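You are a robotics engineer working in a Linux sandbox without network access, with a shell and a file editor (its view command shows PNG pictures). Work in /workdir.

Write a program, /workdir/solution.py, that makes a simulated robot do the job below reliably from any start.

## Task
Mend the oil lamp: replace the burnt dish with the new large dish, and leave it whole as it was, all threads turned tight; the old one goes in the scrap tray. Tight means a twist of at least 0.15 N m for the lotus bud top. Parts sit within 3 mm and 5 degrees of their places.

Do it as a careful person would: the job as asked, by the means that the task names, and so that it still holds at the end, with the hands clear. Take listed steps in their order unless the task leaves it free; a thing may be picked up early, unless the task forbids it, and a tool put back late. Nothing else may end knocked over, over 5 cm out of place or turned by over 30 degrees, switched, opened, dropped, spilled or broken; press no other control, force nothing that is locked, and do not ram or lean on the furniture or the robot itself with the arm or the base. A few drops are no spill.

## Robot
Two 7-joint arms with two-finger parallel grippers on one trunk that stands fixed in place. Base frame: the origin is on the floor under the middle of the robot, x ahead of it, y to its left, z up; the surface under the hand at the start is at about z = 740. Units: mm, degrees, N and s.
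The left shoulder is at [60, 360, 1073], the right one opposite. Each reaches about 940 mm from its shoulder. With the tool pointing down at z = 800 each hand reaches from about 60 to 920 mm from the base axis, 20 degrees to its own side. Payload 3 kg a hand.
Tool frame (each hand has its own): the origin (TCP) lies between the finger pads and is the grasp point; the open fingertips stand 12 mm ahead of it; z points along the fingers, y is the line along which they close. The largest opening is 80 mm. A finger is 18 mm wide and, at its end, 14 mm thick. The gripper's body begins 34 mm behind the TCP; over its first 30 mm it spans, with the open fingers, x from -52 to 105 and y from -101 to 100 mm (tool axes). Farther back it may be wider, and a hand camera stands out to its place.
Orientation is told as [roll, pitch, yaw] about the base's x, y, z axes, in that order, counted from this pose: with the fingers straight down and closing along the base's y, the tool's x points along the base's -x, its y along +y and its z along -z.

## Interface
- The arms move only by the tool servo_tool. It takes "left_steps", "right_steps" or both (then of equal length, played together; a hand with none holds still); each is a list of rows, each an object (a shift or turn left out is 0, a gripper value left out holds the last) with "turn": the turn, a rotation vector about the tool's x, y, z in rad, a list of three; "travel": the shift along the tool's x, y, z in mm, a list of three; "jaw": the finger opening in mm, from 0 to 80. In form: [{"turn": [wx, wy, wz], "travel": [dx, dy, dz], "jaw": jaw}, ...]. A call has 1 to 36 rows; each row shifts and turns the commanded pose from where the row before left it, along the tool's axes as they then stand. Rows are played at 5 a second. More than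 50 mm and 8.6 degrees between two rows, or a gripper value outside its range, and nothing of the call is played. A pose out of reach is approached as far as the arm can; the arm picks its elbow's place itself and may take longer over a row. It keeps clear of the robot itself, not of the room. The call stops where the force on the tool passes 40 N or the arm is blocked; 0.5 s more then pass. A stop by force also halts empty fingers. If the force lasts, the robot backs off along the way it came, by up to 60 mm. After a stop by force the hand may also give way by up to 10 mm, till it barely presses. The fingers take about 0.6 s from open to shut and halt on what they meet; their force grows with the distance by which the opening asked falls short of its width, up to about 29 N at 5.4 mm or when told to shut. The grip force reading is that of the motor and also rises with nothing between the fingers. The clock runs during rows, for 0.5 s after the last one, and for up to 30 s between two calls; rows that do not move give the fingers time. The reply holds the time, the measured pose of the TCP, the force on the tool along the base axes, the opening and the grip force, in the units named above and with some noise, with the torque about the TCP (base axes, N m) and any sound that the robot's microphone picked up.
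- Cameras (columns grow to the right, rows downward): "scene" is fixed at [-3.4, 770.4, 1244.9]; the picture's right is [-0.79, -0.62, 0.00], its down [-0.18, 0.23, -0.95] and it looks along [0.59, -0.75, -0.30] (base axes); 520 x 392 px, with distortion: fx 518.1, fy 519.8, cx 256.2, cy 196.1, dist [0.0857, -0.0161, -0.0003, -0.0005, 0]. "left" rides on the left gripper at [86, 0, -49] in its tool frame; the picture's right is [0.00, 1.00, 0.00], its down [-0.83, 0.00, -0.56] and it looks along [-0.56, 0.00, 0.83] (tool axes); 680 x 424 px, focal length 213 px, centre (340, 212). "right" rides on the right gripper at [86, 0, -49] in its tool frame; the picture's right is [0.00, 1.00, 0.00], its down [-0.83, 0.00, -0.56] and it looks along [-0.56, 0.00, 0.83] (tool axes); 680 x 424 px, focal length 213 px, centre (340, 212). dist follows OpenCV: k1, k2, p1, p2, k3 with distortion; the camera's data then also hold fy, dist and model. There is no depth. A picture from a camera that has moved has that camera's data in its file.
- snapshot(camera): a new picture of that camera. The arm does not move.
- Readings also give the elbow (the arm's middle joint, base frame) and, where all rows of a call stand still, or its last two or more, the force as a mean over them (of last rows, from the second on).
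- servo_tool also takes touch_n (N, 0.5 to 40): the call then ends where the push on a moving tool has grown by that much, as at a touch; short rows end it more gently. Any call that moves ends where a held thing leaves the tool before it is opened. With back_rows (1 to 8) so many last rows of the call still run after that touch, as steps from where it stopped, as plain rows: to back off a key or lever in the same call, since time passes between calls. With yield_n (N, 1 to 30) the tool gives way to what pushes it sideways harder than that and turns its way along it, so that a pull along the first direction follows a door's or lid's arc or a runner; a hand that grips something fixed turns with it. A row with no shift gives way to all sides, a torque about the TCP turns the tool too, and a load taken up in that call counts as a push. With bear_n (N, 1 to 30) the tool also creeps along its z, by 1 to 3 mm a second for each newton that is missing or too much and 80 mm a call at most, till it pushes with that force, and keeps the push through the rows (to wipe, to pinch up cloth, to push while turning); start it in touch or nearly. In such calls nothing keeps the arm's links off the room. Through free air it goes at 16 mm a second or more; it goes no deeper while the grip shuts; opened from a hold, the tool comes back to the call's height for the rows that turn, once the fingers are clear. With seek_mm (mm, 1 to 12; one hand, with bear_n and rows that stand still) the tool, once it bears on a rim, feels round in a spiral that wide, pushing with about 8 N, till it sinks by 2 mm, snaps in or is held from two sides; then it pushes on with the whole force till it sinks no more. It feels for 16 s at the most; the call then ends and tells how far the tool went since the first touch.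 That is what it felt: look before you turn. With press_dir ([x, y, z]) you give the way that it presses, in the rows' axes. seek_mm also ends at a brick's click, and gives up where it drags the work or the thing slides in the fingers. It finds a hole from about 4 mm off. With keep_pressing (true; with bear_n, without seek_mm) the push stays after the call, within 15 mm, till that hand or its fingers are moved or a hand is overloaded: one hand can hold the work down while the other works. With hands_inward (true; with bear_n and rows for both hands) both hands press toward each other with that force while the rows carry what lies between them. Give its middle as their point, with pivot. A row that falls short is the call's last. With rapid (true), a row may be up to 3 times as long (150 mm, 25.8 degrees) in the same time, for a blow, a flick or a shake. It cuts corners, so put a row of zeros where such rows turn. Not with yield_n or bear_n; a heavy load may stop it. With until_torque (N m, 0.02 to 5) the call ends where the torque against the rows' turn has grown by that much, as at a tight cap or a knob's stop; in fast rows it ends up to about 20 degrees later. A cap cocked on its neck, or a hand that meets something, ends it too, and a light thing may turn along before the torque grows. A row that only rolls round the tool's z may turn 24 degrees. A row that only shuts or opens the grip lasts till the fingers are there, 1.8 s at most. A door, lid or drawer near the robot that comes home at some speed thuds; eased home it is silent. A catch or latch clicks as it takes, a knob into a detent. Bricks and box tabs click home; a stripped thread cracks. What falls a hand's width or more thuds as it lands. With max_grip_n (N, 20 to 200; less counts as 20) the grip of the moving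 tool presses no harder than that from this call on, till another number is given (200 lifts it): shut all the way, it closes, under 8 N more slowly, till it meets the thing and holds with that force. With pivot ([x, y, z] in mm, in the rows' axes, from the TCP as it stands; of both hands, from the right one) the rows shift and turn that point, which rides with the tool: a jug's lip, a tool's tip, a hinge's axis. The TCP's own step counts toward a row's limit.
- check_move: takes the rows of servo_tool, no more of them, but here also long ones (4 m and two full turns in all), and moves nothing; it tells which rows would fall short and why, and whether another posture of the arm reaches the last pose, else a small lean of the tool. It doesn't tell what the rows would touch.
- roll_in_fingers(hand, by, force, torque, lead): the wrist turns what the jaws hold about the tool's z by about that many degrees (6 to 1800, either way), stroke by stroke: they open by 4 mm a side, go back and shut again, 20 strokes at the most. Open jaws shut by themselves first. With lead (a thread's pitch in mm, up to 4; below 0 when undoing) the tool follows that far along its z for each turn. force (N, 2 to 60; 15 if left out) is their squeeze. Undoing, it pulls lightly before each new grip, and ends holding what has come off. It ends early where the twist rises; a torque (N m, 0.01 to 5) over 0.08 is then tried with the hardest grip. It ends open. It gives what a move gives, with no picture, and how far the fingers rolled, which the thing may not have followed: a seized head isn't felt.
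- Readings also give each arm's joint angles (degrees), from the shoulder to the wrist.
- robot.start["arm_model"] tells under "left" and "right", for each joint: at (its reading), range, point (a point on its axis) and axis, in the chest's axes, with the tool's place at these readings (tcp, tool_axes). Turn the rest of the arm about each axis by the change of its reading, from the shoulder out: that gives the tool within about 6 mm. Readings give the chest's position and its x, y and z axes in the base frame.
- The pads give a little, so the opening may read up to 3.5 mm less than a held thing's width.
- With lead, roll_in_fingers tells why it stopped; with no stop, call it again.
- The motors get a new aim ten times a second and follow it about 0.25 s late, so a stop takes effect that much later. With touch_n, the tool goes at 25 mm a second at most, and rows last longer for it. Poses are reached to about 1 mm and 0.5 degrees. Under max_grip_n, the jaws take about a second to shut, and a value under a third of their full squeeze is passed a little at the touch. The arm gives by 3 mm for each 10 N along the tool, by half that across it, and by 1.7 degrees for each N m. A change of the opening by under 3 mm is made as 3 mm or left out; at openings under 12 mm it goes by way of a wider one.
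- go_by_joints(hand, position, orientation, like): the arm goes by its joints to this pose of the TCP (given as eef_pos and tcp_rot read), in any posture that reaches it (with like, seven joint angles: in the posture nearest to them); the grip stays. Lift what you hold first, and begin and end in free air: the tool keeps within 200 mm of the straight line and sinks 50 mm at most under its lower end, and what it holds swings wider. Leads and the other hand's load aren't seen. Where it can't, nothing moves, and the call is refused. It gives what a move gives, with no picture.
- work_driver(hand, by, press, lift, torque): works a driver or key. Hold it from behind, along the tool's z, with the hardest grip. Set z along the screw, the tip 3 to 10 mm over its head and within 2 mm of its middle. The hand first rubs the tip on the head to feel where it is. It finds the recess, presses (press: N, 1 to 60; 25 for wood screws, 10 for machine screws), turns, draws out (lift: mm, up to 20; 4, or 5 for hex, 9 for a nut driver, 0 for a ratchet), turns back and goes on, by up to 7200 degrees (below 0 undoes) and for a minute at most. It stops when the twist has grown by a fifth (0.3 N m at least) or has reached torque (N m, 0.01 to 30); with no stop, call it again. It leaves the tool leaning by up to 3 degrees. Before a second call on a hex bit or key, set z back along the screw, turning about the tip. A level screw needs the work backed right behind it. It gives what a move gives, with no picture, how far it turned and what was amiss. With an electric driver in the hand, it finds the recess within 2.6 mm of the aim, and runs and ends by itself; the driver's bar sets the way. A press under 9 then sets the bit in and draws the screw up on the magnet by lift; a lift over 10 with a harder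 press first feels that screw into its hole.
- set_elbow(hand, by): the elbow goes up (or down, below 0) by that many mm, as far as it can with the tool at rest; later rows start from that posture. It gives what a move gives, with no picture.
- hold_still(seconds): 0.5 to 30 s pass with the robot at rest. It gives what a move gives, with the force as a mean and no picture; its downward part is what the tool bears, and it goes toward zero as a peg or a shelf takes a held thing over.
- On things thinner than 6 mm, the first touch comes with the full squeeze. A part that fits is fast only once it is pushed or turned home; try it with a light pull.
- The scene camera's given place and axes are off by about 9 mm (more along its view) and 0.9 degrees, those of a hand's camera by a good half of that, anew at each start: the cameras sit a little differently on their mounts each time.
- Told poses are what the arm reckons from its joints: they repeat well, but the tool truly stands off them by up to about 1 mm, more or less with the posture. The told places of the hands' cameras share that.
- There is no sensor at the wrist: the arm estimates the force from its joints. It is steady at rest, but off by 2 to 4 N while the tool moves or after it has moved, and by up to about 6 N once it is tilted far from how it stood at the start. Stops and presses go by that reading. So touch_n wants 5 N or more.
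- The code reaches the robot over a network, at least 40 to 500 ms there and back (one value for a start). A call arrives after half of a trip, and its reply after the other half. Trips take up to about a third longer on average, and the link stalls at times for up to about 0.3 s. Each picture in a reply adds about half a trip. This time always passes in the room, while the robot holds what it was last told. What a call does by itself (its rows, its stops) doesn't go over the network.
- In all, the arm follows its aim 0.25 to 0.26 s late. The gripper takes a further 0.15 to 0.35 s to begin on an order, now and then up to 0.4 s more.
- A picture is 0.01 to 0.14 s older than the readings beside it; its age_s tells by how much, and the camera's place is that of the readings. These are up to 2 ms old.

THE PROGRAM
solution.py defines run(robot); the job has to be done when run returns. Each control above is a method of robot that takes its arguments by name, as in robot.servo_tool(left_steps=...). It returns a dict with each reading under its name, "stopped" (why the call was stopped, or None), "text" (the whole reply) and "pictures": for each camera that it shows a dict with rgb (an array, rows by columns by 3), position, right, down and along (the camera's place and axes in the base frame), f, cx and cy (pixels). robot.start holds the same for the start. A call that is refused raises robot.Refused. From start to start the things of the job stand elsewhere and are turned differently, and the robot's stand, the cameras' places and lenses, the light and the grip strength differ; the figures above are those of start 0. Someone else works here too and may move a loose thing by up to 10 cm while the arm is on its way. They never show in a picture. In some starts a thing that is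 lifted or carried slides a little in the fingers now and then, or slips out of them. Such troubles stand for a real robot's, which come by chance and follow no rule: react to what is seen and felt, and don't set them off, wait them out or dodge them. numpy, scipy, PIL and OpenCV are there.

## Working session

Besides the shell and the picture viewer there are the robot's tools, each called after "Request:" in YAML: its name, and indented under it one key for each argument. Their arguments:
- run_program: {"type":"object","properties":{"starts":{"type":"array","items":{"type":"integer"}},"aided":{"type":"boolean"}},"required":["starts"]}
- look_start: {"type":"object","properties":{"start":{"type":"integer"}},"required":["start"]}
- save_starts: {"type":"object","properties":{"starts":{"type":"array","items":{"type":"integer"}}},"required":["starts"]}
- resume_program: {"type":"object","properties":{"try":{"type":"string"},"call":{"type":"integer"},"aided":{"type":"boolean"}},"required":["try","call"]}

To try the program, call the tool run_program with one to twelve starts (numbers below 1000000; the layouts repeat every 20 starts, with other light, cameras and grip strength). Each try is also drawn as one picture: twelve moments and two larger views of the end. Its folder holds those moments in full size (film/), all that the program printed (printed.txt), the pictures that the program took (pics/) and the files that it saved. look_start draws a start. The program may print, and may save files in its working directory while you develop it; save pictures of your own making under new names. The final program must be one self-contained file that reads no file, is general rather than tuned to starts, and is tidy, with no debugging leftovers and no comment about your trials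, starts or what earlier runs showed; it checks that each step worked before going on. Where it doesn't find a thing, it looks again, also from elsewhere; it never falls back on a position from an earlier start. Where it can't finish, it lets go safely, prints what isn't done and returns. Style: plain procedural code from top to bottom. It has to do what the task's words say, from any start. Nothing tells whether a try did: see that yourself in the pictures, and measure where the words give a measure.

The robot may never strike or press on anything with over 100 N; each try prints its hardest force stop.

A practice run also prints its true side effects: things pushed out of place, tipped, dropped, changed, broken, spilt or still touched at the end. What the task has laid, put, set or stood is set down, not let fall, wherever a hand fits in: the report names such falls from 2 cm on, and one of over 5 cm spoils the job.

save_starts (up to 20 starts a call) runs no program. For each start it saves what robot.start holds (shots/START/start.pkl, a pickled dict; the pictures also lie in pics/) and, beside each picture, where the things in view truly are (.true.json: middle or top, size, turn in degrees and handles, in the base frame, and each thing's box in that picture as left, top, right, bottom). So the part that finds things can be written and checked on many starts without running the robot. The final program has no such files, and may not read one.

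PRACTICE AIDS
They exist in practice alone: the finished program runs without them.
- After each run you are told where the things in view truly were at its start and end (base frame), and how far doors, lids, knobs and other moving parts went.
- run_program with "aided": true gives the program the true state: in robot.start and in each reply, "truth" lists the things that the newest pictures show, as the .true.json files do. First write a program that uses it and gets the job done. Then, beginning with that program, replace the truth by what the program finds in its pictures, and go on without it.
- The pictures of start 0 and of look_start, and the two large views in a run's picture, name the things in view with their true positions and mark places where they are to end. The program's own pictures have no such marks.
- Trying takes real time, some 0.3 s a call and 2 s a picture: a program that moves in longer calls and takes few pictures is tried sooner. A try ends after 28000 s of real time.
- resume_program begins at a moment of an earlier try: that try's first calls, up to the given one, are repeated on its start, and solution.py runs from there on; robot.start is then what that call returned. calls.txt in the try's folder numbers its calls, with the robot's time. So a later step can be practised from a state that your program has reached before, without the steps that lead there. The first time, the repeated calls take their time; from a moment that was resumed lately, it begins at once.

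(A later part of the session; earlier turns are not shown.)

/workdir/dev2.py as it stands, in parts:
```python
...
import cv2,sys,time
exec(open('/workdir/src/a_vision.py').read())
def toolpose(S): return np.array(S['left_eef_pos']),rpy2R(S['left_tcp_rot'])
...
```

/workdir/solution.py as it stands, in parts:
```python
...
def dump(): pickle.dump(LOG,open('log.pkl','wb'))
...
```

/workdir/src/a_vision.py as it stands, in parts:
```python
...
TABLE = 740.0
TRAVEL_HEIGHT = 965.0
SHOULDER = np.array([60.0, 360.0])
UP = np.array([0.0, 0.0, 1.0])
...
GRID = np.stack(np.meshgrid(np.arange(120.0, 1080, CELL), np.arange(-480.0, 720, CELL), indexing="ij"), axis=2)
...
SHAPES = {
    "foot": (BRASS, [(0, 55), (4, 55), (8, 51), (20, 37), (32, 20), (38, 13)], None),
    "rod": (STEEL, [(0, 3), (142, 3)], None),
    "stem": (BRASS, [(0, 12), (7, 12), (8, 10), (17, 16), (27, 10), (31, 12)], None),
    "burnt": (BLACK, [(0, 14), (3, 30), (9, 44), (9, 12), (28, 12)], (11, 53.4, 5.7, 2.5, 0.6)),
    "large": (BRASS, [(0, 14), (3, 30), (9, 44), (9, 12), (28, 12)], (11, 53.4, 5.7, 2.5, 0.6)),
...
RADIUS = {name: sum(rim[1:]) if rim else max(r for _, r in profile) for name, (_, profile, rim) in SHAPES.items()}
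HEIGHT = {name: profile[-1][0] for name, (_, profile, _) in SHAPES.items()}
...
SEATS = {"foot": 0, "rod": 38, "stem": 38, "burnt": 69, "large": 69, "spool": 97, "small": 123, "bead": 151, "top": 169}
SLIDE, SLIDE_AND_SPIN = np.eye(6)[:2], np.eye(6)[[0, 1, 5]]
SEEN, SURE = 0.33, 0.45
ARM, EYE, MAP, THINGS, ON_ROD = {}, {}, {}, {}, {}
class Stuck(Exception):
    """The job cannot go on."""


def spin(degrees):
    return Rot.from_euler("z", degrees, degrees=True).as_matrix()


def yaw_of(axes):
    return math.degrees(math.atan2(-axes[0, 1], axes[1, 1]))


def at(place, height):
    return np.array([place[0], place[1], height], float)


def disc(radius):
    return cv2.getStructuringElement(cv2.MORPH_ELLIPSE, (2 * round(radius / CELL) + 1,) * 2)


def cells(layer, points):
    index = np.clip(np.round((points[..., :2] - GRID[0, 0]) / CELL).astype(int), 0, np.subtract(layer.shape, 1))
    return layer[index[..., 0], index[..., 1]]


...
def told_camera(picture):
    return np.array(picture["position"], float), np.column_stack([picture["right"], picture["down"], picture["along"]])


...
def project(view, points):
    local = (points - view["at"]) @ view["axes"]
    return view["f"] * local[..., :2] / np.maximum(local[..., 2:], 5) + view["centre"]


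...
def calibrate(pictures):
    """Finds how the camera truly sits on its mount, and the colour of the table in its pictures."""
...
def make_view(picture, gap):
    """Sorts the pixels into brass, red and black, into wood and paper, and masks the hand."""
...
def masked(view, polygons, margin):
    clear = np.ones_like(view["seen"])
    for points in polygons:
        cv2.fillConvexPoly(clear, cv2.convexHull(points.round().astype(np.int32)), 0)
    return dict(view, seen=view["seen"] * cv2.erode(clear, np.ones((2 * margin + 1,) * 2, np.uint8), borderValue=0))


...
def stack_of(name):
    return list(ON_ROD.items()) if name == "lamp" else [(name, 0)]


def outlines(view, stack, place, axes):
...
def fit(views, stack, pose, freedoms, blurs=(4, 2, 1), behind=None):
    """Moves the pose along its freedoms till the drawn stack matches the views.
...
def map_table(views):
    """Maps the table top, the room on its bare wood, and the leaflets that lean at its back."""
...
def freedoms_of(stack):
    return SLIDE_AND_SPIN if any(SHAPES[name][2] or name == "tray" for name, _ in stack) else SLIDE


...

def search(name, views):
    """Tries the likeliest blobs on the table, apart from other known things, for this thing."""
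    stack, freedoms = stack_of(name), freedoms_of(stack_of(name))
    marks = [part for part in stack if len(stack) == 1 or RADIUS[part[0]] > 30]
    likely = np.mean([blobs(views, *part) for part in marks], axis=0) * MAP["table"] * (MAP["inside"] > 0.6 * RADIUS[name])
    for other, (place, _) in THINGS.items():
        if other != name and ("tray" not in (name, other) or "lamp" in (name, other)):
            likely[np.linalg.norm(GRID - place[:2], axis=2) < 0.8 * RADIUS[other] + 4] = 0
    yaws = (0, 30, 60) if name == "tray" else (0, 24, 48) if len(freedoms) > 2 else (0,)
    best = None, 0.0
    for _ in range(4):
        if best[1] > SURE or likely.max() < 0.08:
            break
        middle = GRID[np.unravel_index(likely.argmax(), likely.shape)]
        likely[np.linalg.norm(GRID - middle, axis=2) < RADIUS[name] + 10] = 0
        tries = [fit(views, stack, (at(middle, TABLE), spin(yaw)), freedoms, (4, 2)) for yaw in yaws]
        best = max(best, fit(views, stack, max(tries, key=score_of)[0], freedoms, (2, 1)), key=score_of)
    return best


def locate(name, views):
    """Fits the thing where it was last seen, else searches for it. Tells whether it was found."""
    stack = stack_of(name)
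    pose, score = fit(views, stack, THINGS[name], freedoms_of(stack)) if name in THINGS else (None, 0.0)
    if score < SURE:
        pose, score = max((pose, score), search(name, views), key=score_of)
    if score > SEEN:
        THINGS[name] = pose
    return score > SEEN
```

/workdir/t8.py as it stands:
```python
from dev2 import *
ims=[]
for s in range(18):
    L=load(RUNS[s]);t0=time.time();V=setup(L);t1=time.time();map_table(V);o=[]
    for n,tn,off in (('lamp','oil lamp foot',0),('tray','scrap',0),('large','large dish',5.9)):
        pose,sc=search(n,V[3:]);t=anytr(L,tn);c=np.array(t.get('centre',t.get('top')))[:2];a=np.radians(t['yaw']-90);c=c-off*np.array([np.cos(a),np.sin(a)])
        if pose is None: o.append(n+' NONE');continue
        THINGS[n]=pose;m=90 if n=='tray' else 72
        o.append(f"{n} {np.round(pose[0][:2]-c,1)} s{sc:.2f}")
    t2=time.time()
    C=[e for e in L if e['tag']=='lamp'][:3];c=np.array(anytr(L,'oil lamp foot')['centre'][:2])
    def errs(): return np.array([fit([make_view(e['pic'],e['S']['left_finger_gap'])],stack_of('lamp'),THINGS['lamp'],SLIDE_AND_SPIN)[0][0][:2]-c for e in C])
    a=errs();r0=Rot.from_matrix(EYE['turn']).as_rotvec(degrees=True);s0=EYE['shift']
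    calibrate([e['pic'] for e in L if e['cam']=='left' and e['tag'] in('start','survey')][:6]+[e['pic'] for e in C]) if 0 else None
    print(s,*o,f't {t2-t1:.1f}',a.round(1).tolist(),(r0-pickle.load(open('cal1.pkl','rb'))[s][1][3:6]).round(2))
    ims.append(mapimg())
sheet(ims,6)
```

```bash
cd /workdir && python - <<'E'
s=open('src/a_vision.py').read()
s=s.replace('''        tries = [fit(views, stack, (at(middle, TABLE), spin(yaw)), freedoms, (4, 2)) for yaw in yaws]
        best = max(best, fit(views, stack, max(tries, key=score_of)[0], freedoms, (2, 1)), key=score_of)
''','''        near = nearest_views(views, at(middle, TABLE))
        if near:
            tries = [fit(near, stack, (at(middle, TABLE), spin(yaw)), freedoms, (4, 2)) for yaw in yaws]
            best = max(best, fit(near, stack, max(tries, key=score_of)[0], freedoms, (2, 1)), key=score_of)
''')
s=s.replace('def search(name','''def nearest_views(views, place):
    showing = [view for view in views if (np.abs(project(view, place) - view["centre"]) < 0.92 * view["centre"]).all()]
    return sorted(showing, key=lambda view: np.linalg.norm(view["at"] - place))[:3]


def search(name''')
s=s.replace('''    stack = stack_of(name)
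    pose, score = fit(views, stack, THINGS[name], freedoms_of(stack)) if name in THINGS else (None, 0.0)
''','''    stack = stack_of(name)
    near = name in THINGS and nearest_views(views, THINGS[name][0])
    pose, score = fit(near, stack, THINGS[name], freedoms_of(stack)) if near else (None, 0.0)
''')
s=s.replace('''    """The job cannot go on."""
''','''    """The job cannot go on."""


class Mishap(Exception):
    """A step went wrong and may be tried again."""
''')
s=s.replace('''SLIDE, SLIDE_AND_SPIN''','''# Grips: height of the tool over the part's base, width between the pads, lean of the hand.
# Leaning lets the rod pass between the gripper's body and its camera.
GRIPS = {"top": (18.5, 26.6, 0), "bead": (13, 27.4, 0), "small": (28, 23, 40), "spool": (17, 23, 40),
         "burnt": (24, 23, 40), "large": (24, 23, 40)}
ROD_END, THREAD_TURN, PITCH, TIGHT = 180, 2160, 1.0, 0.15
SLIDE, SLIDE_AND_SPIN''',1)
open('src/a_vision.py','w').write(s)
E
cat > src/b_arm.py <<'E'


# ---------------------------------------------------------------- moving the hand

def tilted(azimuth, lean):
    """Tool axes with the fingers leaning toward the azimuth and the camera on top."""
    return spin(azimuth) @ Rot.from_euler("y", -lean, degrees=True).as_matrix() @ np.diag([1.0, -1.0, -1.0])


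def lean_of(axes):
    return math.degrees(math.acos(np.clip(-axes[2, 2], -1, 1)))


def outward(place):
    return math.degrees(math.atan2(place[1] - SHOULDER[1], place[0] - SHOULDER[0]))


def bearing(pose):
    """The hand's azimuth counted from the line out of the shoulder; the wrist cannot wind past its ends."""
    return (yaw_of(pose[1]) + 180 - outward(pose[0]) + 10) % 360 - 10


def raised(pose, height):
    return at(pose[0], height), pose[1]


def measured(side="left"):
    turn = Rot.from_euler("xyz", ARM["now"][side + "_tcp_rot"], degrees=True).as_matrix()
    return np.array(ARM["now"][side + "_eef_pos"], float), turn @ np.diag([-1.0, 1.0, -1.0])


def gap():
    return ARM["now"]["left_finger_gap"]


def servo(rows, **options):
    ARM["now"] = ARM["robot"].servo_tool(left_steps=rows, **options)
    return ARM["now"]["stopped"]


def path(start, ends, pace, turn=8):
    """Poses along straight lines through the ends, at most pace mm and turn degrees apart."""
    poses = []
    for a, b in zip([start] + ends, ends):
        swing = bearing(b) + outward(b[0]) - bearing(a) - outward(a[0])
        rest = Rot.from_matrix(a[1].T @ spin(-swing) @ b[1]).as_rotvec()
        count = math.ceil(max(np.linalg.norm(b[0] - a[0]) / pace, math.hypot(swing, math.degrees(np.linalg.norm(rest))) / turn) - 1e-3)
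        poses += [(a[0] + t * (b[0] - a[0]), spin(t * swing) @ a[1] @ Rot.from_rotvec(t * rest).as_matrix())
                  for t in np.linspace(0, 1, count + 1)[1:]]
    return poses


def rows_through(start, poses):
    return [{"travel": (a[1].T @ (b[0] - a[0])).tolist(), "turn": Rot.from_matrix(a[1].T @ b[1]).as_rotvec().tolist()}
            for a, b in zip([start] + poses, poses)]


def move(ends, pace=45, jaw=None, loaded=False):
    """Sets the jaws, then goes through the poses. Rows count from the commanded pose, kept in ARM["aim"]."""
    rows = [] if jaw is None else [{"jaw": jaw}]
    rows += rows_through(ARM["aim"], path(ARM["aim"], ends, pace)) + [{}]
    for first in range(0, len(rows), 36):
        stopped = servo(rows[first:first + 36])
        if stopped:
            ARM["aim"] = measured()
            raise Mishap(stopped)
    (place, axes), (true_place, true_axes) = ends[-1], measured()
    if np.linalg.norm(true_place - place) > 6:
        ARM["aim"] = true_place, true_axes
        raise Mishap("the hand fell short")
    trust = 0 if loaded else 0.25
    ARM["aim"] = place + trust * (true_place - place), axes @ Rot.from_rotvec(trust * Rot.from_matrix(axes.T @ true_axes).as_rotvec()).as_matrix()


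def feel(height, force=5):
    """Goes straight up or down to this height. Tells whether a touch ended the move."""
    end = raised(ARM["aim"], height)
    stopped = servo(rows_through(ARM["aim"], path(ARM["aim"], [end], 15)) or [{}], touch_n=force)
    ARM["aim"] = end if not stopped else raised(end, measured()[0][2]) if "row's line" in stopped else measured()
    return bool(stopped)


def roll_to(goal, **options):
    """Rolls the upright hand to this bearing. Returns how far it turned clockwise."""
    before = bearing(ARM["aim"])
    count = math.ceil(abs(before - goal) / 23.5)
    if count and servo([{"turn": [0, 0, math.radians(before - goal) / count]}] * count, **options):
        ARM["aim"] = measured()
    else:
        ARM["aim"] = ARM["aim"][0], spin(goal - before) @ ARM["aim"][1]
    return before - bearing(ARM["aim"])


def travel_height():
    return TRAVEL_HEIGHT + (25 if "top" in ON_ROD else 0)


def route(start, end):
    """Up, across and down; a long swing of the leaning hand is made nearer to the shoulder."""
    height = max(travel_height(), end[0][2])
    legs = [raised(start, max(height, start[0][2])), raised(end, height), end]
    if (bearing(start) - 180) * (bearing(end) - 180) < 0 and max(lean_of(start[1]), lean_of(end[1])) > 10 and height < 1100:
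        angle = (outward(start[0]) + outward(end[0])) / 2
        middle = at(SHOULDER, height) + 520 * spin(angle)[:, 0]
        legs.insert(1, (middle, spin(angle - yaw_of(end[1])) @ end[1]))
    return legs


def travel(end, jaw=None):
    move(route(ARM["aim"], end), jaw=jaw)


def look():
    """A new view, with whatever the hand holds masked out unless the hold itself is looked at."""
    return make_view(ARM["robot"].snapshot(camera="left")["pictures"]["left"], gap())


# ---------------------------------------------------------------- choosing poses

def hand_points():
    boxes = [(-9, 9, 34, -12, 12), (-12, 12, 52, -36, -22), (-18, 18, 101, -55, -36), (-31, 31, 101, -100, -55),
             (-52, -31, 60, -80, -44), (77, 111, 25, -84, -50), (32, 83, 12, -100, -74), (-50, 50, 50, -260, -100),
             (-70, 70, 70, -400, -260)]
    points = []
    for x0, x1, y, z0, z1 in boxes:
        sides = [np.linspace(low, high, math.ceil((high - low) / 14) + 1) for low, high in ((x0, x1), (-y, y), (z0, z1))]
        points += [p for p in itertools.product(*sides) if p[0] in (x0, x1) or abs(p[1]) == y or p[2] in (z0, z1)]
    return np.array(points)


HAND = hand_points()


def obstacle_heights(ignore):
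    heights = MAP["wall"].copy()
    for name, (place, axes) in THINGS.items():
        local = (GRID - place[:2]) @ spin(yaw_of(axes))[:2, :2]
        for part, lift in stack_of(name) if name != ignore else []:
            if part == "tray":
                inside = np.abs(np.abs(local).max(axis=2) - 82) < 3
            else:
                inside = np.linalg.norm(local, axis=2) < max(RADIUS[part], 8)
            heights[inside] = np.maximum(heights[inside], TABLE + lift + HEIGHT[part])
    return [cv2.dilate(heights, disc(margin)) for margin in (6, 22)]


def strain(pose):
    """How awkward a pose is for the arm; about 0 at ease."""
    side, lean = bearing(pose), lean_of(pose[1])
    reach = np.linalg.norm(pose[0][:2] - 180 * pose[1][:2, 2] - SHOULDER)
    return (abs(side - 250 - 0.6 * lean) / 40 + max(side - 280 - lean, 30 - side, 0) / 2
            + max(reach - 735, 0) / 12 + max(400 - reach, 0) / 15)


def standoff(pose):
    """Where the camera sees the goal past the part in the hand."""
    back = 235 * pose[1][:, 2]
    return at(pose[0] - back, travel_height()), pose[1]


def choose(options, ignore):
    """The best of the (cost, pose) options that keeps the hand off the things and lies within reach."""
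    close, wide = obstacle_heights(ignore)
    rated = []
    for cost, pose in sorted(((cost + strain(pose), pose) for cost, pose in options), key=lambda option: option[0])[:1500]:
        points = pose[0] + HAND @ pose[1].T
        behind = points + standoff(pose)[0] - pose[0]
        if cost < 16 and points[:, 2].min() > TABLE - 1 and all((p[:, 2] > cells(close, p)).all() for p in (points, behind)):
            rated.append((cost + min(np.max(cells(wide, points) - points[:, 2]).clip(0) / 8, 3), pose))
    rated.sort(key=lambda option: option[0])
    for _ in range(8):
        if not rated:
            break
        pose = rated[0][1]
        rows = rows_through(ARM["aim"], path(ARM["aim"], route(ARM["aim"], pose), 250, 45))
        if "row" not in str(ARM["robot"].check_move(left_steps=rows).get("left hand would fall short")):
            return pose
        rated = [(cost, other) for cost, other in rated
                 if np.linalg.norm(other[0] - pose[0]) > 40 or np.trace(other[1].T @ pose[1]) < 2.96]
    return None
E
cat > src/c_job.py <<'E'


# ---------------------------------------------------------------- finding things

def survey_pictures():
    pictures = []
    for y, azimuth, lean in ((330, 180, 0), (300, 225, 20), (300, 270, 40), (-40, 270, 40), (100, 300, 40)):
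        travel((np.array([520.0, y, 1130]), tilted(azimuth, lean)), jaw=None if ARM["held"] or gap() > 75 else 80)
        pictures.append(ARM["robot"].snapshot(camera="left")["pictures"]["left"])
    return pictures


def past_held(view):
    if not ARM["held"]:
        return view
    return masked(view, [points for _, points in outlines(view, stack_of(ARM["held"]), *held_pose(view["tool"]))], 5)


def look_around(name):
    """Looks for a thing from over its last place and then from all along the table."""
    last = THINGS[name][0] if name in THINGS else np.array([520.0, 100, TABLE])
    spots = [(np.clip(last[0], 430, 620), last[1] + y) for y in (110, 0)]
    for spot in spots + [(x, y) for x, y in ((520, 320), (600, 100), (520, -100), (430, 100))]:
        travel((at(spot, 1060), tilted(outward(spot) + 265, 30)))
        if locate(name, [past_held(look())]):
            return
    raise Stuck(f"the {name} is nowhere to be seen")


def has_stayed(name, view, slack):
    """Looks the thing up again; tells whether it is within slack mm of where it was."""
    before = THINGS[name][0]
    if not locate(name, [view]):
        look_around(name)
        return False
    return np.linalg.norm(THINGS[name][0] - before) < slack


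def survey():
    """Parks the right hand, calibrates the camera, maps the table and finds the things of the job."""
    start, first = measured("right"), ARM["now"]["pictures"]["left"]
    (place, axes), (camera, camera_axes) = measured(), told_camera(first)
    EYE["mount"] = axes.T @ (camera - place), axes.T @ camera_axes
    poses = [(start[0] + t * ((330, -500, 1180) - start[0]), start[1]) for t in np.linspace(0, 1, 17)[1:]]
    ARM["now"] = ARM["robot"].servo_tool(right_steps=rows_through(start, poses))
    pictures = [first] + survey_pictures()
    calibrate(pictures)
    views = [make_view(picture, 80) for picture in pictures]
    map_table(views)
    ON_ROD.update({name: lift for name, lift in SEATS.items() if name != "large"})
    for name in ("lamp", "tray", "large"):
        if not locate(name, views):
            look_around(name)


# ---------------------------------------------------------------- taking and laying down

def pose_of(name):
    if name in ON_ROD:
        place, axes = THINGS["lamp"]
        return place + ON_ROD[name] * UP, axes
    return THINGS[name]


def held_pose(tool):
    offset, turn = ARM["hold"]
    return tool[0] + tool[1] @ offset, tool[1] @ turn


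def note_hold(tool, pose):
    ARM["hold"] = tool[1].T @ (pose[0] - tool[0]), tool[1].T @ pose[1]


def tool_for(place, yaw):
    """The tool pose that stands the held part upright at this place and yaw."""
    offset, turn = ARM["hold"]
    axes = spin(yaw) @ turn.T
    return place - axes @ offset, axes


def grips(name):
    return abs(gap() - GRIPS[name][1]) < 4 and ARM["now"]["left_grasp_force"] > 8


def grip_place(name):
    return pose_of(name)[0] + GRIPS[name][0] * UP


def reach_for(name):
    """Brings the open fingers round the part, looking again on the way in case it was moved."""
    thing = "lamp" if name in ON_ROD else name
    _, width, lean = GRIPS[name]
    for _ in range(5):
        place = grip_place(name)
        leans = [lean] if name in ON_ROD else [lean, 0, 20]
        grip = choose([(9 * (tilt != lean), (place, tilted(outward(place) + side, tilt)))
                       for tilt in leans for side in range(30, 325, 7)], thing)
        if grip is None:
            raise Stuck(f"the hand has no room to take the {name}")
        hover = raised(grip, travel_height() if name in ON_ROD else place[2] + 65)
        travel(hover, jaw=width + 14)
        if not has_stayed(thing, look(), 6):
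            continue
        move([(at(grip_place(name), hover[0][2] - 15), grip[1]), (grip_place(name), grip[1])], 13)
        if has_stayed(thing, look(), 4):
            if np.linalg.norm(grip_place(name) - measured()[0]) > 1.5:
                move([(grip_place(name), grip[1])])
            return
    raise Mishap(f"the {name} does not stay where it is seen")


def close_on(name):
    servo([{"jaw": 0}])
    if not grips(name):
        servo([{"jaw": GRIPS[name][1] + 14}])
        if name in ON_ROD and gap() < 15:
            del ON_ROD[name]
        raise Mishap(f"the fingers missed the {name}")


def take(name):
    """Grips the part and lifts it off the rod or the table."""
    if name not in ON_ROD and name not in THINGS:
        look_around(name)
    reach_for(name)
    if name == "top" and name in ON_ROD:
        pose = unscrew()
    else:
        close_on(name)
        pose = pose_of(name)
    tool = measured()
    note_hold(tool, (pose[0] - tool[1][:, 1] * (tool[1][:, 1] @ (pose[0] - tool[0])), pose[1]))
    ARM["held"] = name
    if name in ON_ROD:
        del ON_ROD[name]
        move([raised(ARM["aim"], TRAVEL_HEIGHT + 5)], 20)
    else:
        del THINGS[name]


def check_hold(view):
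    """Makes sure that the part is still held, and follows it if it has slid in the fingers."""
    name = ARM["held"]
    if not grips(name):
        raise Mishap(f"the {name} slipped out")
    tool = view["tool"]
    before = held_pose(tool)
    x, y, z = tool[1].T
    freedoms = [np.r_[x, 0, 0, 0], np.r_[z, 0, 0, 0]]
    if name != "bead":
        freedoms.append(2 * np.r_[np.cross(np.radians(y), before[0] - tool[0]), y])
    if SHAPES[name][2]:
        freedoms.append(np.r_[0, 0, 0, before[1][:, 2]])
    pose, score = fit([view], stack_of(name), before, np.array(freedoms), (8, 4, 2))
    tipped = math.degrees(math.acos(min(pose[1][:, 2] @ before[1][:, 2], 1)))
    if score > SURE and (np.linalg.norm(pose[0] - before[0]) > 2.5 or tipped > 4):
        note_hold(tool, pose)
    elif score > SURE:
        note_hold(tool, (before[0], before[1] @ spin(yaw_of(before[1].T @ pose[1]))))


def note_loss():
    """After a slip the part lies below the hand, or back on the rod if it was over that."""
    name, (place, axes) = ARM["held"], held_pose(measured())
    ARM["held"] = None
    if np.linalg.norm((place - THINGS["lamp"][0])[:2]) < 4 and place[2] < TABLE + ROD_END + 15:
        ON_ROD[name] = SEATS[name] + (THREAD_TURN / 360 * PITCH if name == "top" else 0)
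    else:
        THINGS[name] = at(place, TABLE), spin(yaw_of(axes))


def let_go():
    name = ARM["held"]
    move([raised(ARM["aim"], ARM["aim"][0][2] + 1)], loaded=True)
    servo([{"jaw": GRIPS[name][1] + 12}])
    ARM["held"] = None


def free_spots(name):
    """Places on bare wood for the part, with their cost: near the lamp, but out of the way of later steps."""
    spots = GRID[::5, ::5].reshape(-1, 2)
    radius = RADIUS[name]
    spots = spots[(cells(MAP["room"], spots) > radius + 15) & (cells(MAP["inside"], spots) > radius + 45)]
    cost = np.linalg.norm(spots - THINGS["lamp"][0][:2], axis=1) / 80
    for other, (place, _) in THINGS.items():
        space = np.linalg.norm(spots - place[:2], axis=1) - radius - RADIUS[other] * (1.4 if other == "tray" else 1)
        wanted = 130 if other == "large" else 70 if other in ("lamp", "tray") else 60
        cost += np.clip(wanted - space, 0, None) / 15 + 99 * (space < 22)
    return [(cost[i], at(spots[i], TABLE)) for i in np.argsort(cost)[:120] if cost[i] < 50]


def goal_options(name, goal):
    if goal == "rod":
        place, axes = THINGS["lamp"]
        yaws = yaw_of(axes) + np.arange(0, 360, 72 if SHAPES[name][2] else 8)
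        return [(0, tool_for(place + SEATS[name] * UP, yaw)) for yaw in yaws]
    if goal == "tray":
        return [(0, tool_for(THINGS["tray"][0] + 4 * UP, yaw)) for yaw in range(0, 360, 8)]
    spots = free_spots(name)
    return [(cost - spots[0][0], tool_for(spot, yaw)) for cost, spot in spots for yaw in range(0, 360, 20)]


def carry_to(name, goal):
    """Carries the part to a view of its goal. Returns the tool pose that puts it there, if there is one."""
    thing = {"rod": "lamp", "tray": "tray"}.get(goal)
    for _ in range(4):
        tool = choose(goal_options(name, goal), "lamp" if goal == "rod" else None)
        if tool is None:
            return None
        place, axes = held_pose(tool)
        travel(standoff(tool) if thing else raised(tool, tool[0][2] + 60))
        view, known, offset = look(), THINGS.get(thing), ARM["hold"][0]
        check_hold(view)
        if thing and not has_stayed(thing, past_held(view), 3 if goal == "rod" else 6):
            continue
        if goal == "rod":
            THINGS["lamp"] = known
        if np.linalg.norm(ARM["hold"][0] - offset) < 1:
            return tool_for(place, yaw_of(axes))
    return None


def set_down(name, tool):
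    """Lowers the part till it stands, lets go, and looks that it does."""
    place, axes = held_pose(tool)
    over = raised(tool, tool[0][2] + 40)
    move([raised(tool, ARM["aim"][0][2]), over])
    if not feel(tool[0][2] - 8):
        raise Mishap(f"nothing bears the {name}")
    if measured()[0][2] > tool[0][2] + 8:
        MAP["room"][np.linalg.norm(GRID - place[:2], axis=2) < 60] = 0
        raise Mishap(f"something lies under the {name}")
    let_go()
    THINGS[name] = place, axes
    move([raised(ARM["aim"], tool[0][2] + 65)], 25)
    has_stayed(name, look(), 5)


def slide_onto_rod(name, tool):
    """Lowers the part over the rod, feeling for the hole wherever it catches, till it sits."""
    seat = tool[0][2] + (THREAD_TURN / 360 * PITCH if name == "top" else 0)
    move([raised(tool, TRAVEL_HEIGHT), raised(tool, tool[0][2] - SEATS[name] + ROD_END + 7)], 30)
    for width in (2, 3, 4, 5, 0):
        if not feel(seat - 8, 6) or not grips(name):
            break
        if measured()[0][2] < seat + 2.5:
            return
        if width:
            servo([{}] * 3, bear_n=4, seek_mm=width, press_dir=(ARM["aim"][1].T @ -UP).tolist())
            ARM["aim"] = measured()
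    raise Mishap(f"the {name} does not go down the rod")


def sits_right(name):
    """Looks whether a dish on the rod is turned as the old ones were."""
    if not SHAPES[name][2]:
        return True
    tool = ARM["aim"]
    move([raised(tool, TRAVEL_HEIGHT), standoff(tool)], 30)
    lift = ON_ROD.pop(name)
    place, axes = THINGS["lamp"]
    pose, score = fit([look()], stack_of(name), (place + lift * UP, axes), SLIDE_AND_SPIN, behind="lamp")
    ON_ROD[name] = lift
    return score < SEEN or abs(yaw_of(axes.T @ pose[1])) < 3.5


def held_for_rod(name):
    lean = lean_of(tool_for(np.zeros(3), 0)[1])
    height = tool_for(np.zeros(3), 0)[0][2]
    return abs(lean - GRIPS[name][2]) < 7 and -3 < height - GRIPS[name][0] < 6


def bring(name, goal):
    """Brings a part to the table, the tray or the rod, starting over after each mishap."""
    regrip = False
    for _ in range(10):
        try:
            if not ARM["held"]:
                take(name)
                regrip = False
            way = "table" if regrip or (goal == "rod" and not held_for_rod(name)) else goal
            tool = carry_to(name, way)
            if tool is None and way == "table":
                raise Stuck(f"there is no room to lay the {name} down")
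            if tool is None or (way == "rod" and not held_for_rod(name)):
                regrip = True
            elif way == "rod":
                regrip = True
                slide_onto_rod(name, tool)
                if name == "top":
                    return screw_tight()
                let_go()
                ON_ROD[name] = SEATS[name]
                if sits_right(name):
                    return
            else:
                set_down(name, tool)
                if way == goal and (goal == "table" or lies_in_tray(name)):
                    return
        except Mishap as mishap:
            print(f"Trying again: {mishap}")
            if ARM["held"] and not grips(name):
                note_loss()
    raise Stuck(f"the {name} could not be brought to the {goal}")


def lies_in_tray(name):
    place, axes = THINGS["tray"]
    return np.abs(axes.T @ (THINGS[name][0] - place)).max() < 35


# ---------------------------------------------------------------- the thread

def centre_on_top(side):
    """Rolls the open hand to this bearing and centres it on the top."""
    roll_to(side)
    if not has_stayed("lamp", look(), 6):
        raise Mishap("the lamp has moved")
    place = grip_place("top")
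    move([(place, tilted(yaw_of(ARM["aim"][1]) + 180, 0))], loaded=True)


def press(depth):
    """Bears down through the top, which keeps the foot from turning with it."""
    move([raised(ARM["aim"], ARM["aim"][0][2] - depth)], loaded=True)


def unscrew():
    """Turns the top off stroke by stroke, till a light pull lifts it. Returns its pose."""
    for stroke in range(18):
        centre_on_top(12)
        close_on("top")
        turned = 0
        if stroke == 0:
            press(3)
            turned = roll_to(72)
            press(-3)
        turned += roll_to(275)
        free = SEATS["top"] + THREAD_TURN / 360 * PITCH
        ON_ROD["top"] -= turned / 360 * PITCH
        if ON_ROD["top"] > free + 0.4 * PITCH:
            ON_ROD["top"], height = free, ARM["aim"][0][2]
            base = at(measured()[0], TABLE + free)
            if not feel(height + 8, 6) and grips("top"):
                return base + 8 * UP, np.eye(3)
            move([raised(ARM["aim"], height)], loaded=True)
        servo([{"jaw": GRIPS["top"][1] + 10}])
    raise Stuck("the top does not come off its thread")


def twist_let_go():
    """The twist that the top bears, read as the change of torque when the fingers open."""
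    held = ARM["robot"].hold_still(seconds=0.5)["left_wrist_torque"][2]
    servo([{"jaw": GRIPS["top"][1] + 10}])
    return held - ARM["robot"].hold_still(seconds=0.5)["left_wrist_torque"][2]


def screw_tight():
    """Runs the top down its thread, then turns it on in short steps till its twist is well over the mark."""
    ARM["held"] = None
    ON_ROD["top"] = SEATS["top"] + THREAD_TURN / 360 * PITCH
    turned, twists = 0, [0.0]
    for stroke in range(30):
        if stroke:
            step = min(max(THREAD_TURN - 40 - turned, 50), 263) if twists[-1] < 0.07 else np.clip((0.25 - twists[-1]) / 0.004, 15, 35)
            centre_on_top(275 if bearing(ARM["aim"]) - step < 10 else bearing(ARM["aim"]))
            close_on("top")
            press(3 if step < 100 else 1.5)
        else:
            step = bearing(ARM["aim"]) - 12
        done = roll_to(bearing(ARM["aim"]) - step, **({"until_torque": 0.25} if step > 100 else {}))
        turned += done
        ON_ROD["top"] = max(ON_ROD["top"] - done / 360 * PITCH, SEATS["top"])
        twists.append(twist_let_go())
        if twists[-1] > TIGHT + 0.07 or (len(twists) > 3 and min(twists[-3:]) > TIGHT - 0.03 and np.mean(twists[-2:]) > TIGHT):
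            ON_ROD["top"] = SEATS["top"]
            print(f"The top is tight at {twists[-1]:.2f} N m")
            return
    raise Stuck(f"the top does not get tighter than {max(twists):.2f} N m")


# ---------------------------------------------------------------- the job

def withdraw():
    """Lays down what is still held and takes the hand clear."""
    try:
        if ARM["held"] and grips(ARM["held"]):
            tool = carry_to(ARM["held"], "table")
            if tool is not None:
                set_down(ARM["held"], tool)
        move([raised(ARM["aim"], 1080)], 30, jaw=None if ARM["held"] else 45)
    except (Mishap, Stuck, ARM["robot"].Refused) as trouble:
        print(f"The hand is not clear: {trouble}")


def run(robot):
    for state in (ARM, EYE, MAP, THINGS, ON_ROD):
        state.clear()
    ARM.update(robot=robot, now=robot.start, held=None)
    ARM["aim"] = measured()
    steps = [("top", "table"), ("bead", "table"), ("small", "table"), ("spool", "table"), ("burnt", "tray"),
             ("large", "rod"), ("spool", "rod"), ("small", "rod"), ("bead", "rod"), ("top", "rod")]
    try:
        survey()
        while steps:
            bring(*steps[0])
            steps.pop(0)
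    except (Stuck, Mishap, robot.Refused) as trouble:
        print(f"Stopped: {trouble}. Not done: " + ", ".join(f"{name} to the {goal}" for name, goal in steps))
    withdraw()
E
cat > src/z_dev.py <<'E'


# ================================================================ development logging
import pickle, time, traceback
_LOG, _OUT = [], []
_run = run
def _p(*a):
    _OUT[0].write(f"{ARM.get('now', {}).get('clock', 0):6.1f} " + " ".join(str(x) for x in a) + "\n"); _OUT[0].flush()
class _Proxy:
    def __init__(self, robot): self.r, self.start, self.Refused = robot, robot.start, robot.Refused; _LOG.append(("start", {}, dict(robot.start)))
    def __getattr__(self, name):
        def call(**kw):
            r = getattr(self.r, name)(**kw)
            _LOG.append((name, kw, dict(r)))
            if name == "snapshot": ARM["truth"] = r.get("truth")
            if name == "check_move" and "fall short:" in r["text"]: _p("  check", r["text"][:150])
            if name == "servo_tool" and r["stopped"] and "as much as was asked" not in r["stopped"]: _p("  STOP", r["stopped"])
            return r
        return call
_NAMES = dict(lamp="oil lamp foot", large="large dish", burnt="burnt dish", small="small dish", spool="lamp spool", bead="red enamel bead", top="lotus bud top", tray="scrap")
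def _err(name, pose):
    t = [t for t in ARM.get("truth") or [] if t["name"] == _NAMES[name]]
    if not t: return f"{np.round(pose[0], 1)} yaw {yaw_of(pose[1]):.1f}"
    t = t[0]; off = {"large": 5.9, "burnt": 5.9, "small": 3.9}.get(name, 0); a = math.radians(t["yaw"] - 90)
    c = np.array(t.get("centre", t.get("top"))) - off * np.array([math.cos(a), math.sin(a), 0])
    mid = pose[0] + pose[1][:, 2] * {"lamp": 90, "tray": 4}.get(name, HEIGHT.get(name, 0) / 2)
    return f"err {np.round(mid - c, 1).tolist()} yaw {(yaw_of(pose[1]) - t['yaw'] + 90 + 36) % 72 - 36:.1f} tilt {math.degrees(math.acos(min(1, pose[1][2, 2]))):.1f}/{t.get('tilt')}"
def _wrap(name, after=None):
    f = globals()[name]
    def g(*a, **k):
        try: r = f(*a, **k)
        except (Mishap, Stuck) as e:
            _p(name, "RAISED", str(e)[:90]); raise
        if after: after(r, *a, **k)
        return r
    globals()[name] = g
def _pose(p): return "None" if p is None else f"{np.round(p[0], 1).tolist()} b{bearing(p):.0f} l{lean_of(p[1]):.0f}"
_FIT = [None]
_wrap("fit", lambda r, *a, **k: _FIT.__setitem__(0, r))
_wrap("locate", lambda r, n, v: _p("  locate", n, r, f"s{_FIT[0][1]:.2f}", _err(n, THINGS[n]) if r else ""))
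_wrap("check_hold", lambda r, v: _p("  hold", f"s{_FIT[0][1]:.2f} fit", _err(ARM["held"], _FIT[0][0]), "| kept", _err(ARM["held"], held_pose(v["tool"])), "gap", gap()))
_wrap("choose", lambda r, *a: _p("  choose", _pose(r)))
_wrap("feel", lambda r, h, *a: _p("  feel", r, round(h, 1), ARM["now"]["left_eef_pos"], ARM["now"]["left_wrist_force"]))
_wrap("twist_let_go", lambda r: _p("  twist", round(r, 2), "lift", round(ON_ROD["top"], 2), "grip", _GRIP[0]))
_GRIP = [0]
_wrap("close_on", lambda r, n: _GRIP.__setitem__(0, ARM["now"]["left_grasp_force"]))
_wrap("sits_right", lambda r, n: SHAPES[n][2] and _p("  sits", r, f"s{_FIT[0][1]:.2f}", _err(n, _FIT[0][0]), f"rel {yaw_of(THINGS['lamp'][1].T @ _FIT[0][0][1]):.1f}"))
_wrap("take", lambda r, n: _p("took", n, "call", len(_LOG) - 1))
_wrap("bring", lambda r, *a: _p("BROUGHT", *a, "call", len(_LOG) - 1))
_wrap("slide_onto_rod"); _wrap("set_down"); _wrap("carry_to")
def run(robot):
    _LOG.clear(); _OUT[:] = [open("out.txt", "w")]
    try: _run(_Proxy(robot))
    except Exception:
        _p(traceback.format_exc()); print(traceback.format_exc()[-600:])
    finally:
        if not getattr(robot, "replay", 0): pickle.dump(_LOG, open("log.pkl", "wb"))
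E
cat > build.sh <<'E'
#!/bin/bash
cd /workdir; cat src/a_vision.py src/b_arm.py src/c_job.py > final.py
if [ "$1" = final ]; then cp final.py solution.py; else cat final.py src/z_dev.py > solution.py; fi
python -c "import solution" && wc -l final.py
E
chmod +x build.sh; ./build.sh; sed -i 's/search(n,V\[3:\])/search(n,V)/' t8.py; python t8.py | cut -c1-100
```

```text
956 final.py
0 lamp [-0.2  0.4] s0.63 tray [1.2 1.7] s0.51 large [3.6 0.3] s0.61 t 2.0 [[-0.3, 0.7], [-0.2, 0.4]]
1 lamp [-0.6 -0.2] s0.76 tray [-1.1 -0.7] s0.59 large [ 1.2 -0.5] s0.68 t 1.9 [[-0.8, 0.3], [-0.3, 0
2 lamp [-0.8 -1.3] s0.64 tray [-4.2 -1. ] s0.56 large [ 0.4 -0.9] s0.62 t 2.1 [[-0.8, -1.3], [-0.3, 
3 lamp [ 2.  -1.8] s0.57 tray [ 2.9 -1.9] s0.49 large [ 3.3 -2.7] s0.55 t 2.1 [[1.2, -1.4], [2.0, -0
4 lamp [ 0.3 -2.1] s0.65 tray [3.4 0.9] s0.53 large [ 1.4 -0.8] s0.50 t 2.4 [[-0.2, 1.2], [0.2, 0.4]
5 lamp [-0.5 -0.5] s0.67 tray [-0.9  0.4] s0.54 large [1.4 0.6] s0.61 t 2.2 [[-0.2, 0.5], [-0.1, 0.8
6 lamp [0.9 0.2] s0.68 tray [5.6 0.4] s0.52 large [4.  0.6] s0.54 t 2.4 [[1.0, 0.4], [1.3, 0.5]] [0.
7 lamp [ 0.5 -0. ] s0.71 tray [4.4 0.2] s0.57 large [1.7 0.1] s0.70 t 2.3 [[0.9, -0.4], [1.2, -0.2]]
8 lamp [-0.4 -0.6] s0.69 tray [-1.7 -0.3] s0.57 large [ 1.9 -0.5] s0.63 t 2.2 [[0.6, -0.6], [0.9, -0
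9 lamp [-0.1 -0.9] s0.69 tray [3.7 0.7] s0.50 large [ 2.3 -0.5] s0.68 t 2.4 [[1.1, 0.3], [1.3, 0.6]]
10 lamp [-0.3 -1. ] s0.71 tray [-1.8 -2.3] s0.63 large [-0.  -1.4] s0.70 t 1.9 [[-0.7, -1.3], [-0.9,
11 lamp [-0.5 -1.8] s0.68 tray [ 1.7 -1. ] s0.61 large [ 2.  -1.5] s0.61 t 2.5 [[0.2, -1.3], [-0.1, 
12 lamp [-0.5 -0.2] s0.63 tray [ 2.3 -1.8] s0.59 large [ 0.1 -2. ] s0.54 t 2.0 [[-1.4, -1.2], [-0.9,
13 lamp [-1.3 -1.4] s0.71 tray [-2.4 -0.9] s0.57 large [ 0.8 -0.2] s0.66 t 2.7 [[-0.6, 0.5], [-0.1, 
14 lamp [ 0.6 -1.7] s0.58 tray [ 2.1 -1.5] s0.59 large [ 3.4 -2.1] s0.53 t 2.2 [[1.4, -0.3], [0.5, -
15 lamp [-0.8  0.1] s0.69 tray [-0.1  4.2] s0.57 large [-0.2  0.2] s0.62 t 2.1 [[-0.6, 0.3], [-0.2, 
16 lamp [ 0.2 -0.2] s0.69 tray [0.7 0.9] s0.50 large [ 3.  -1.9] s0.59 t 2.2 [[1.2, -0.2], [0.3, -0.
17 lamp [ 0.9 -0. ] s0.72 tray [0.2 0.7] s0.56 large [1.7 1.1] s0.68 t 2.0 [[-0.3, 0.9], [0.1, 1.4],
```

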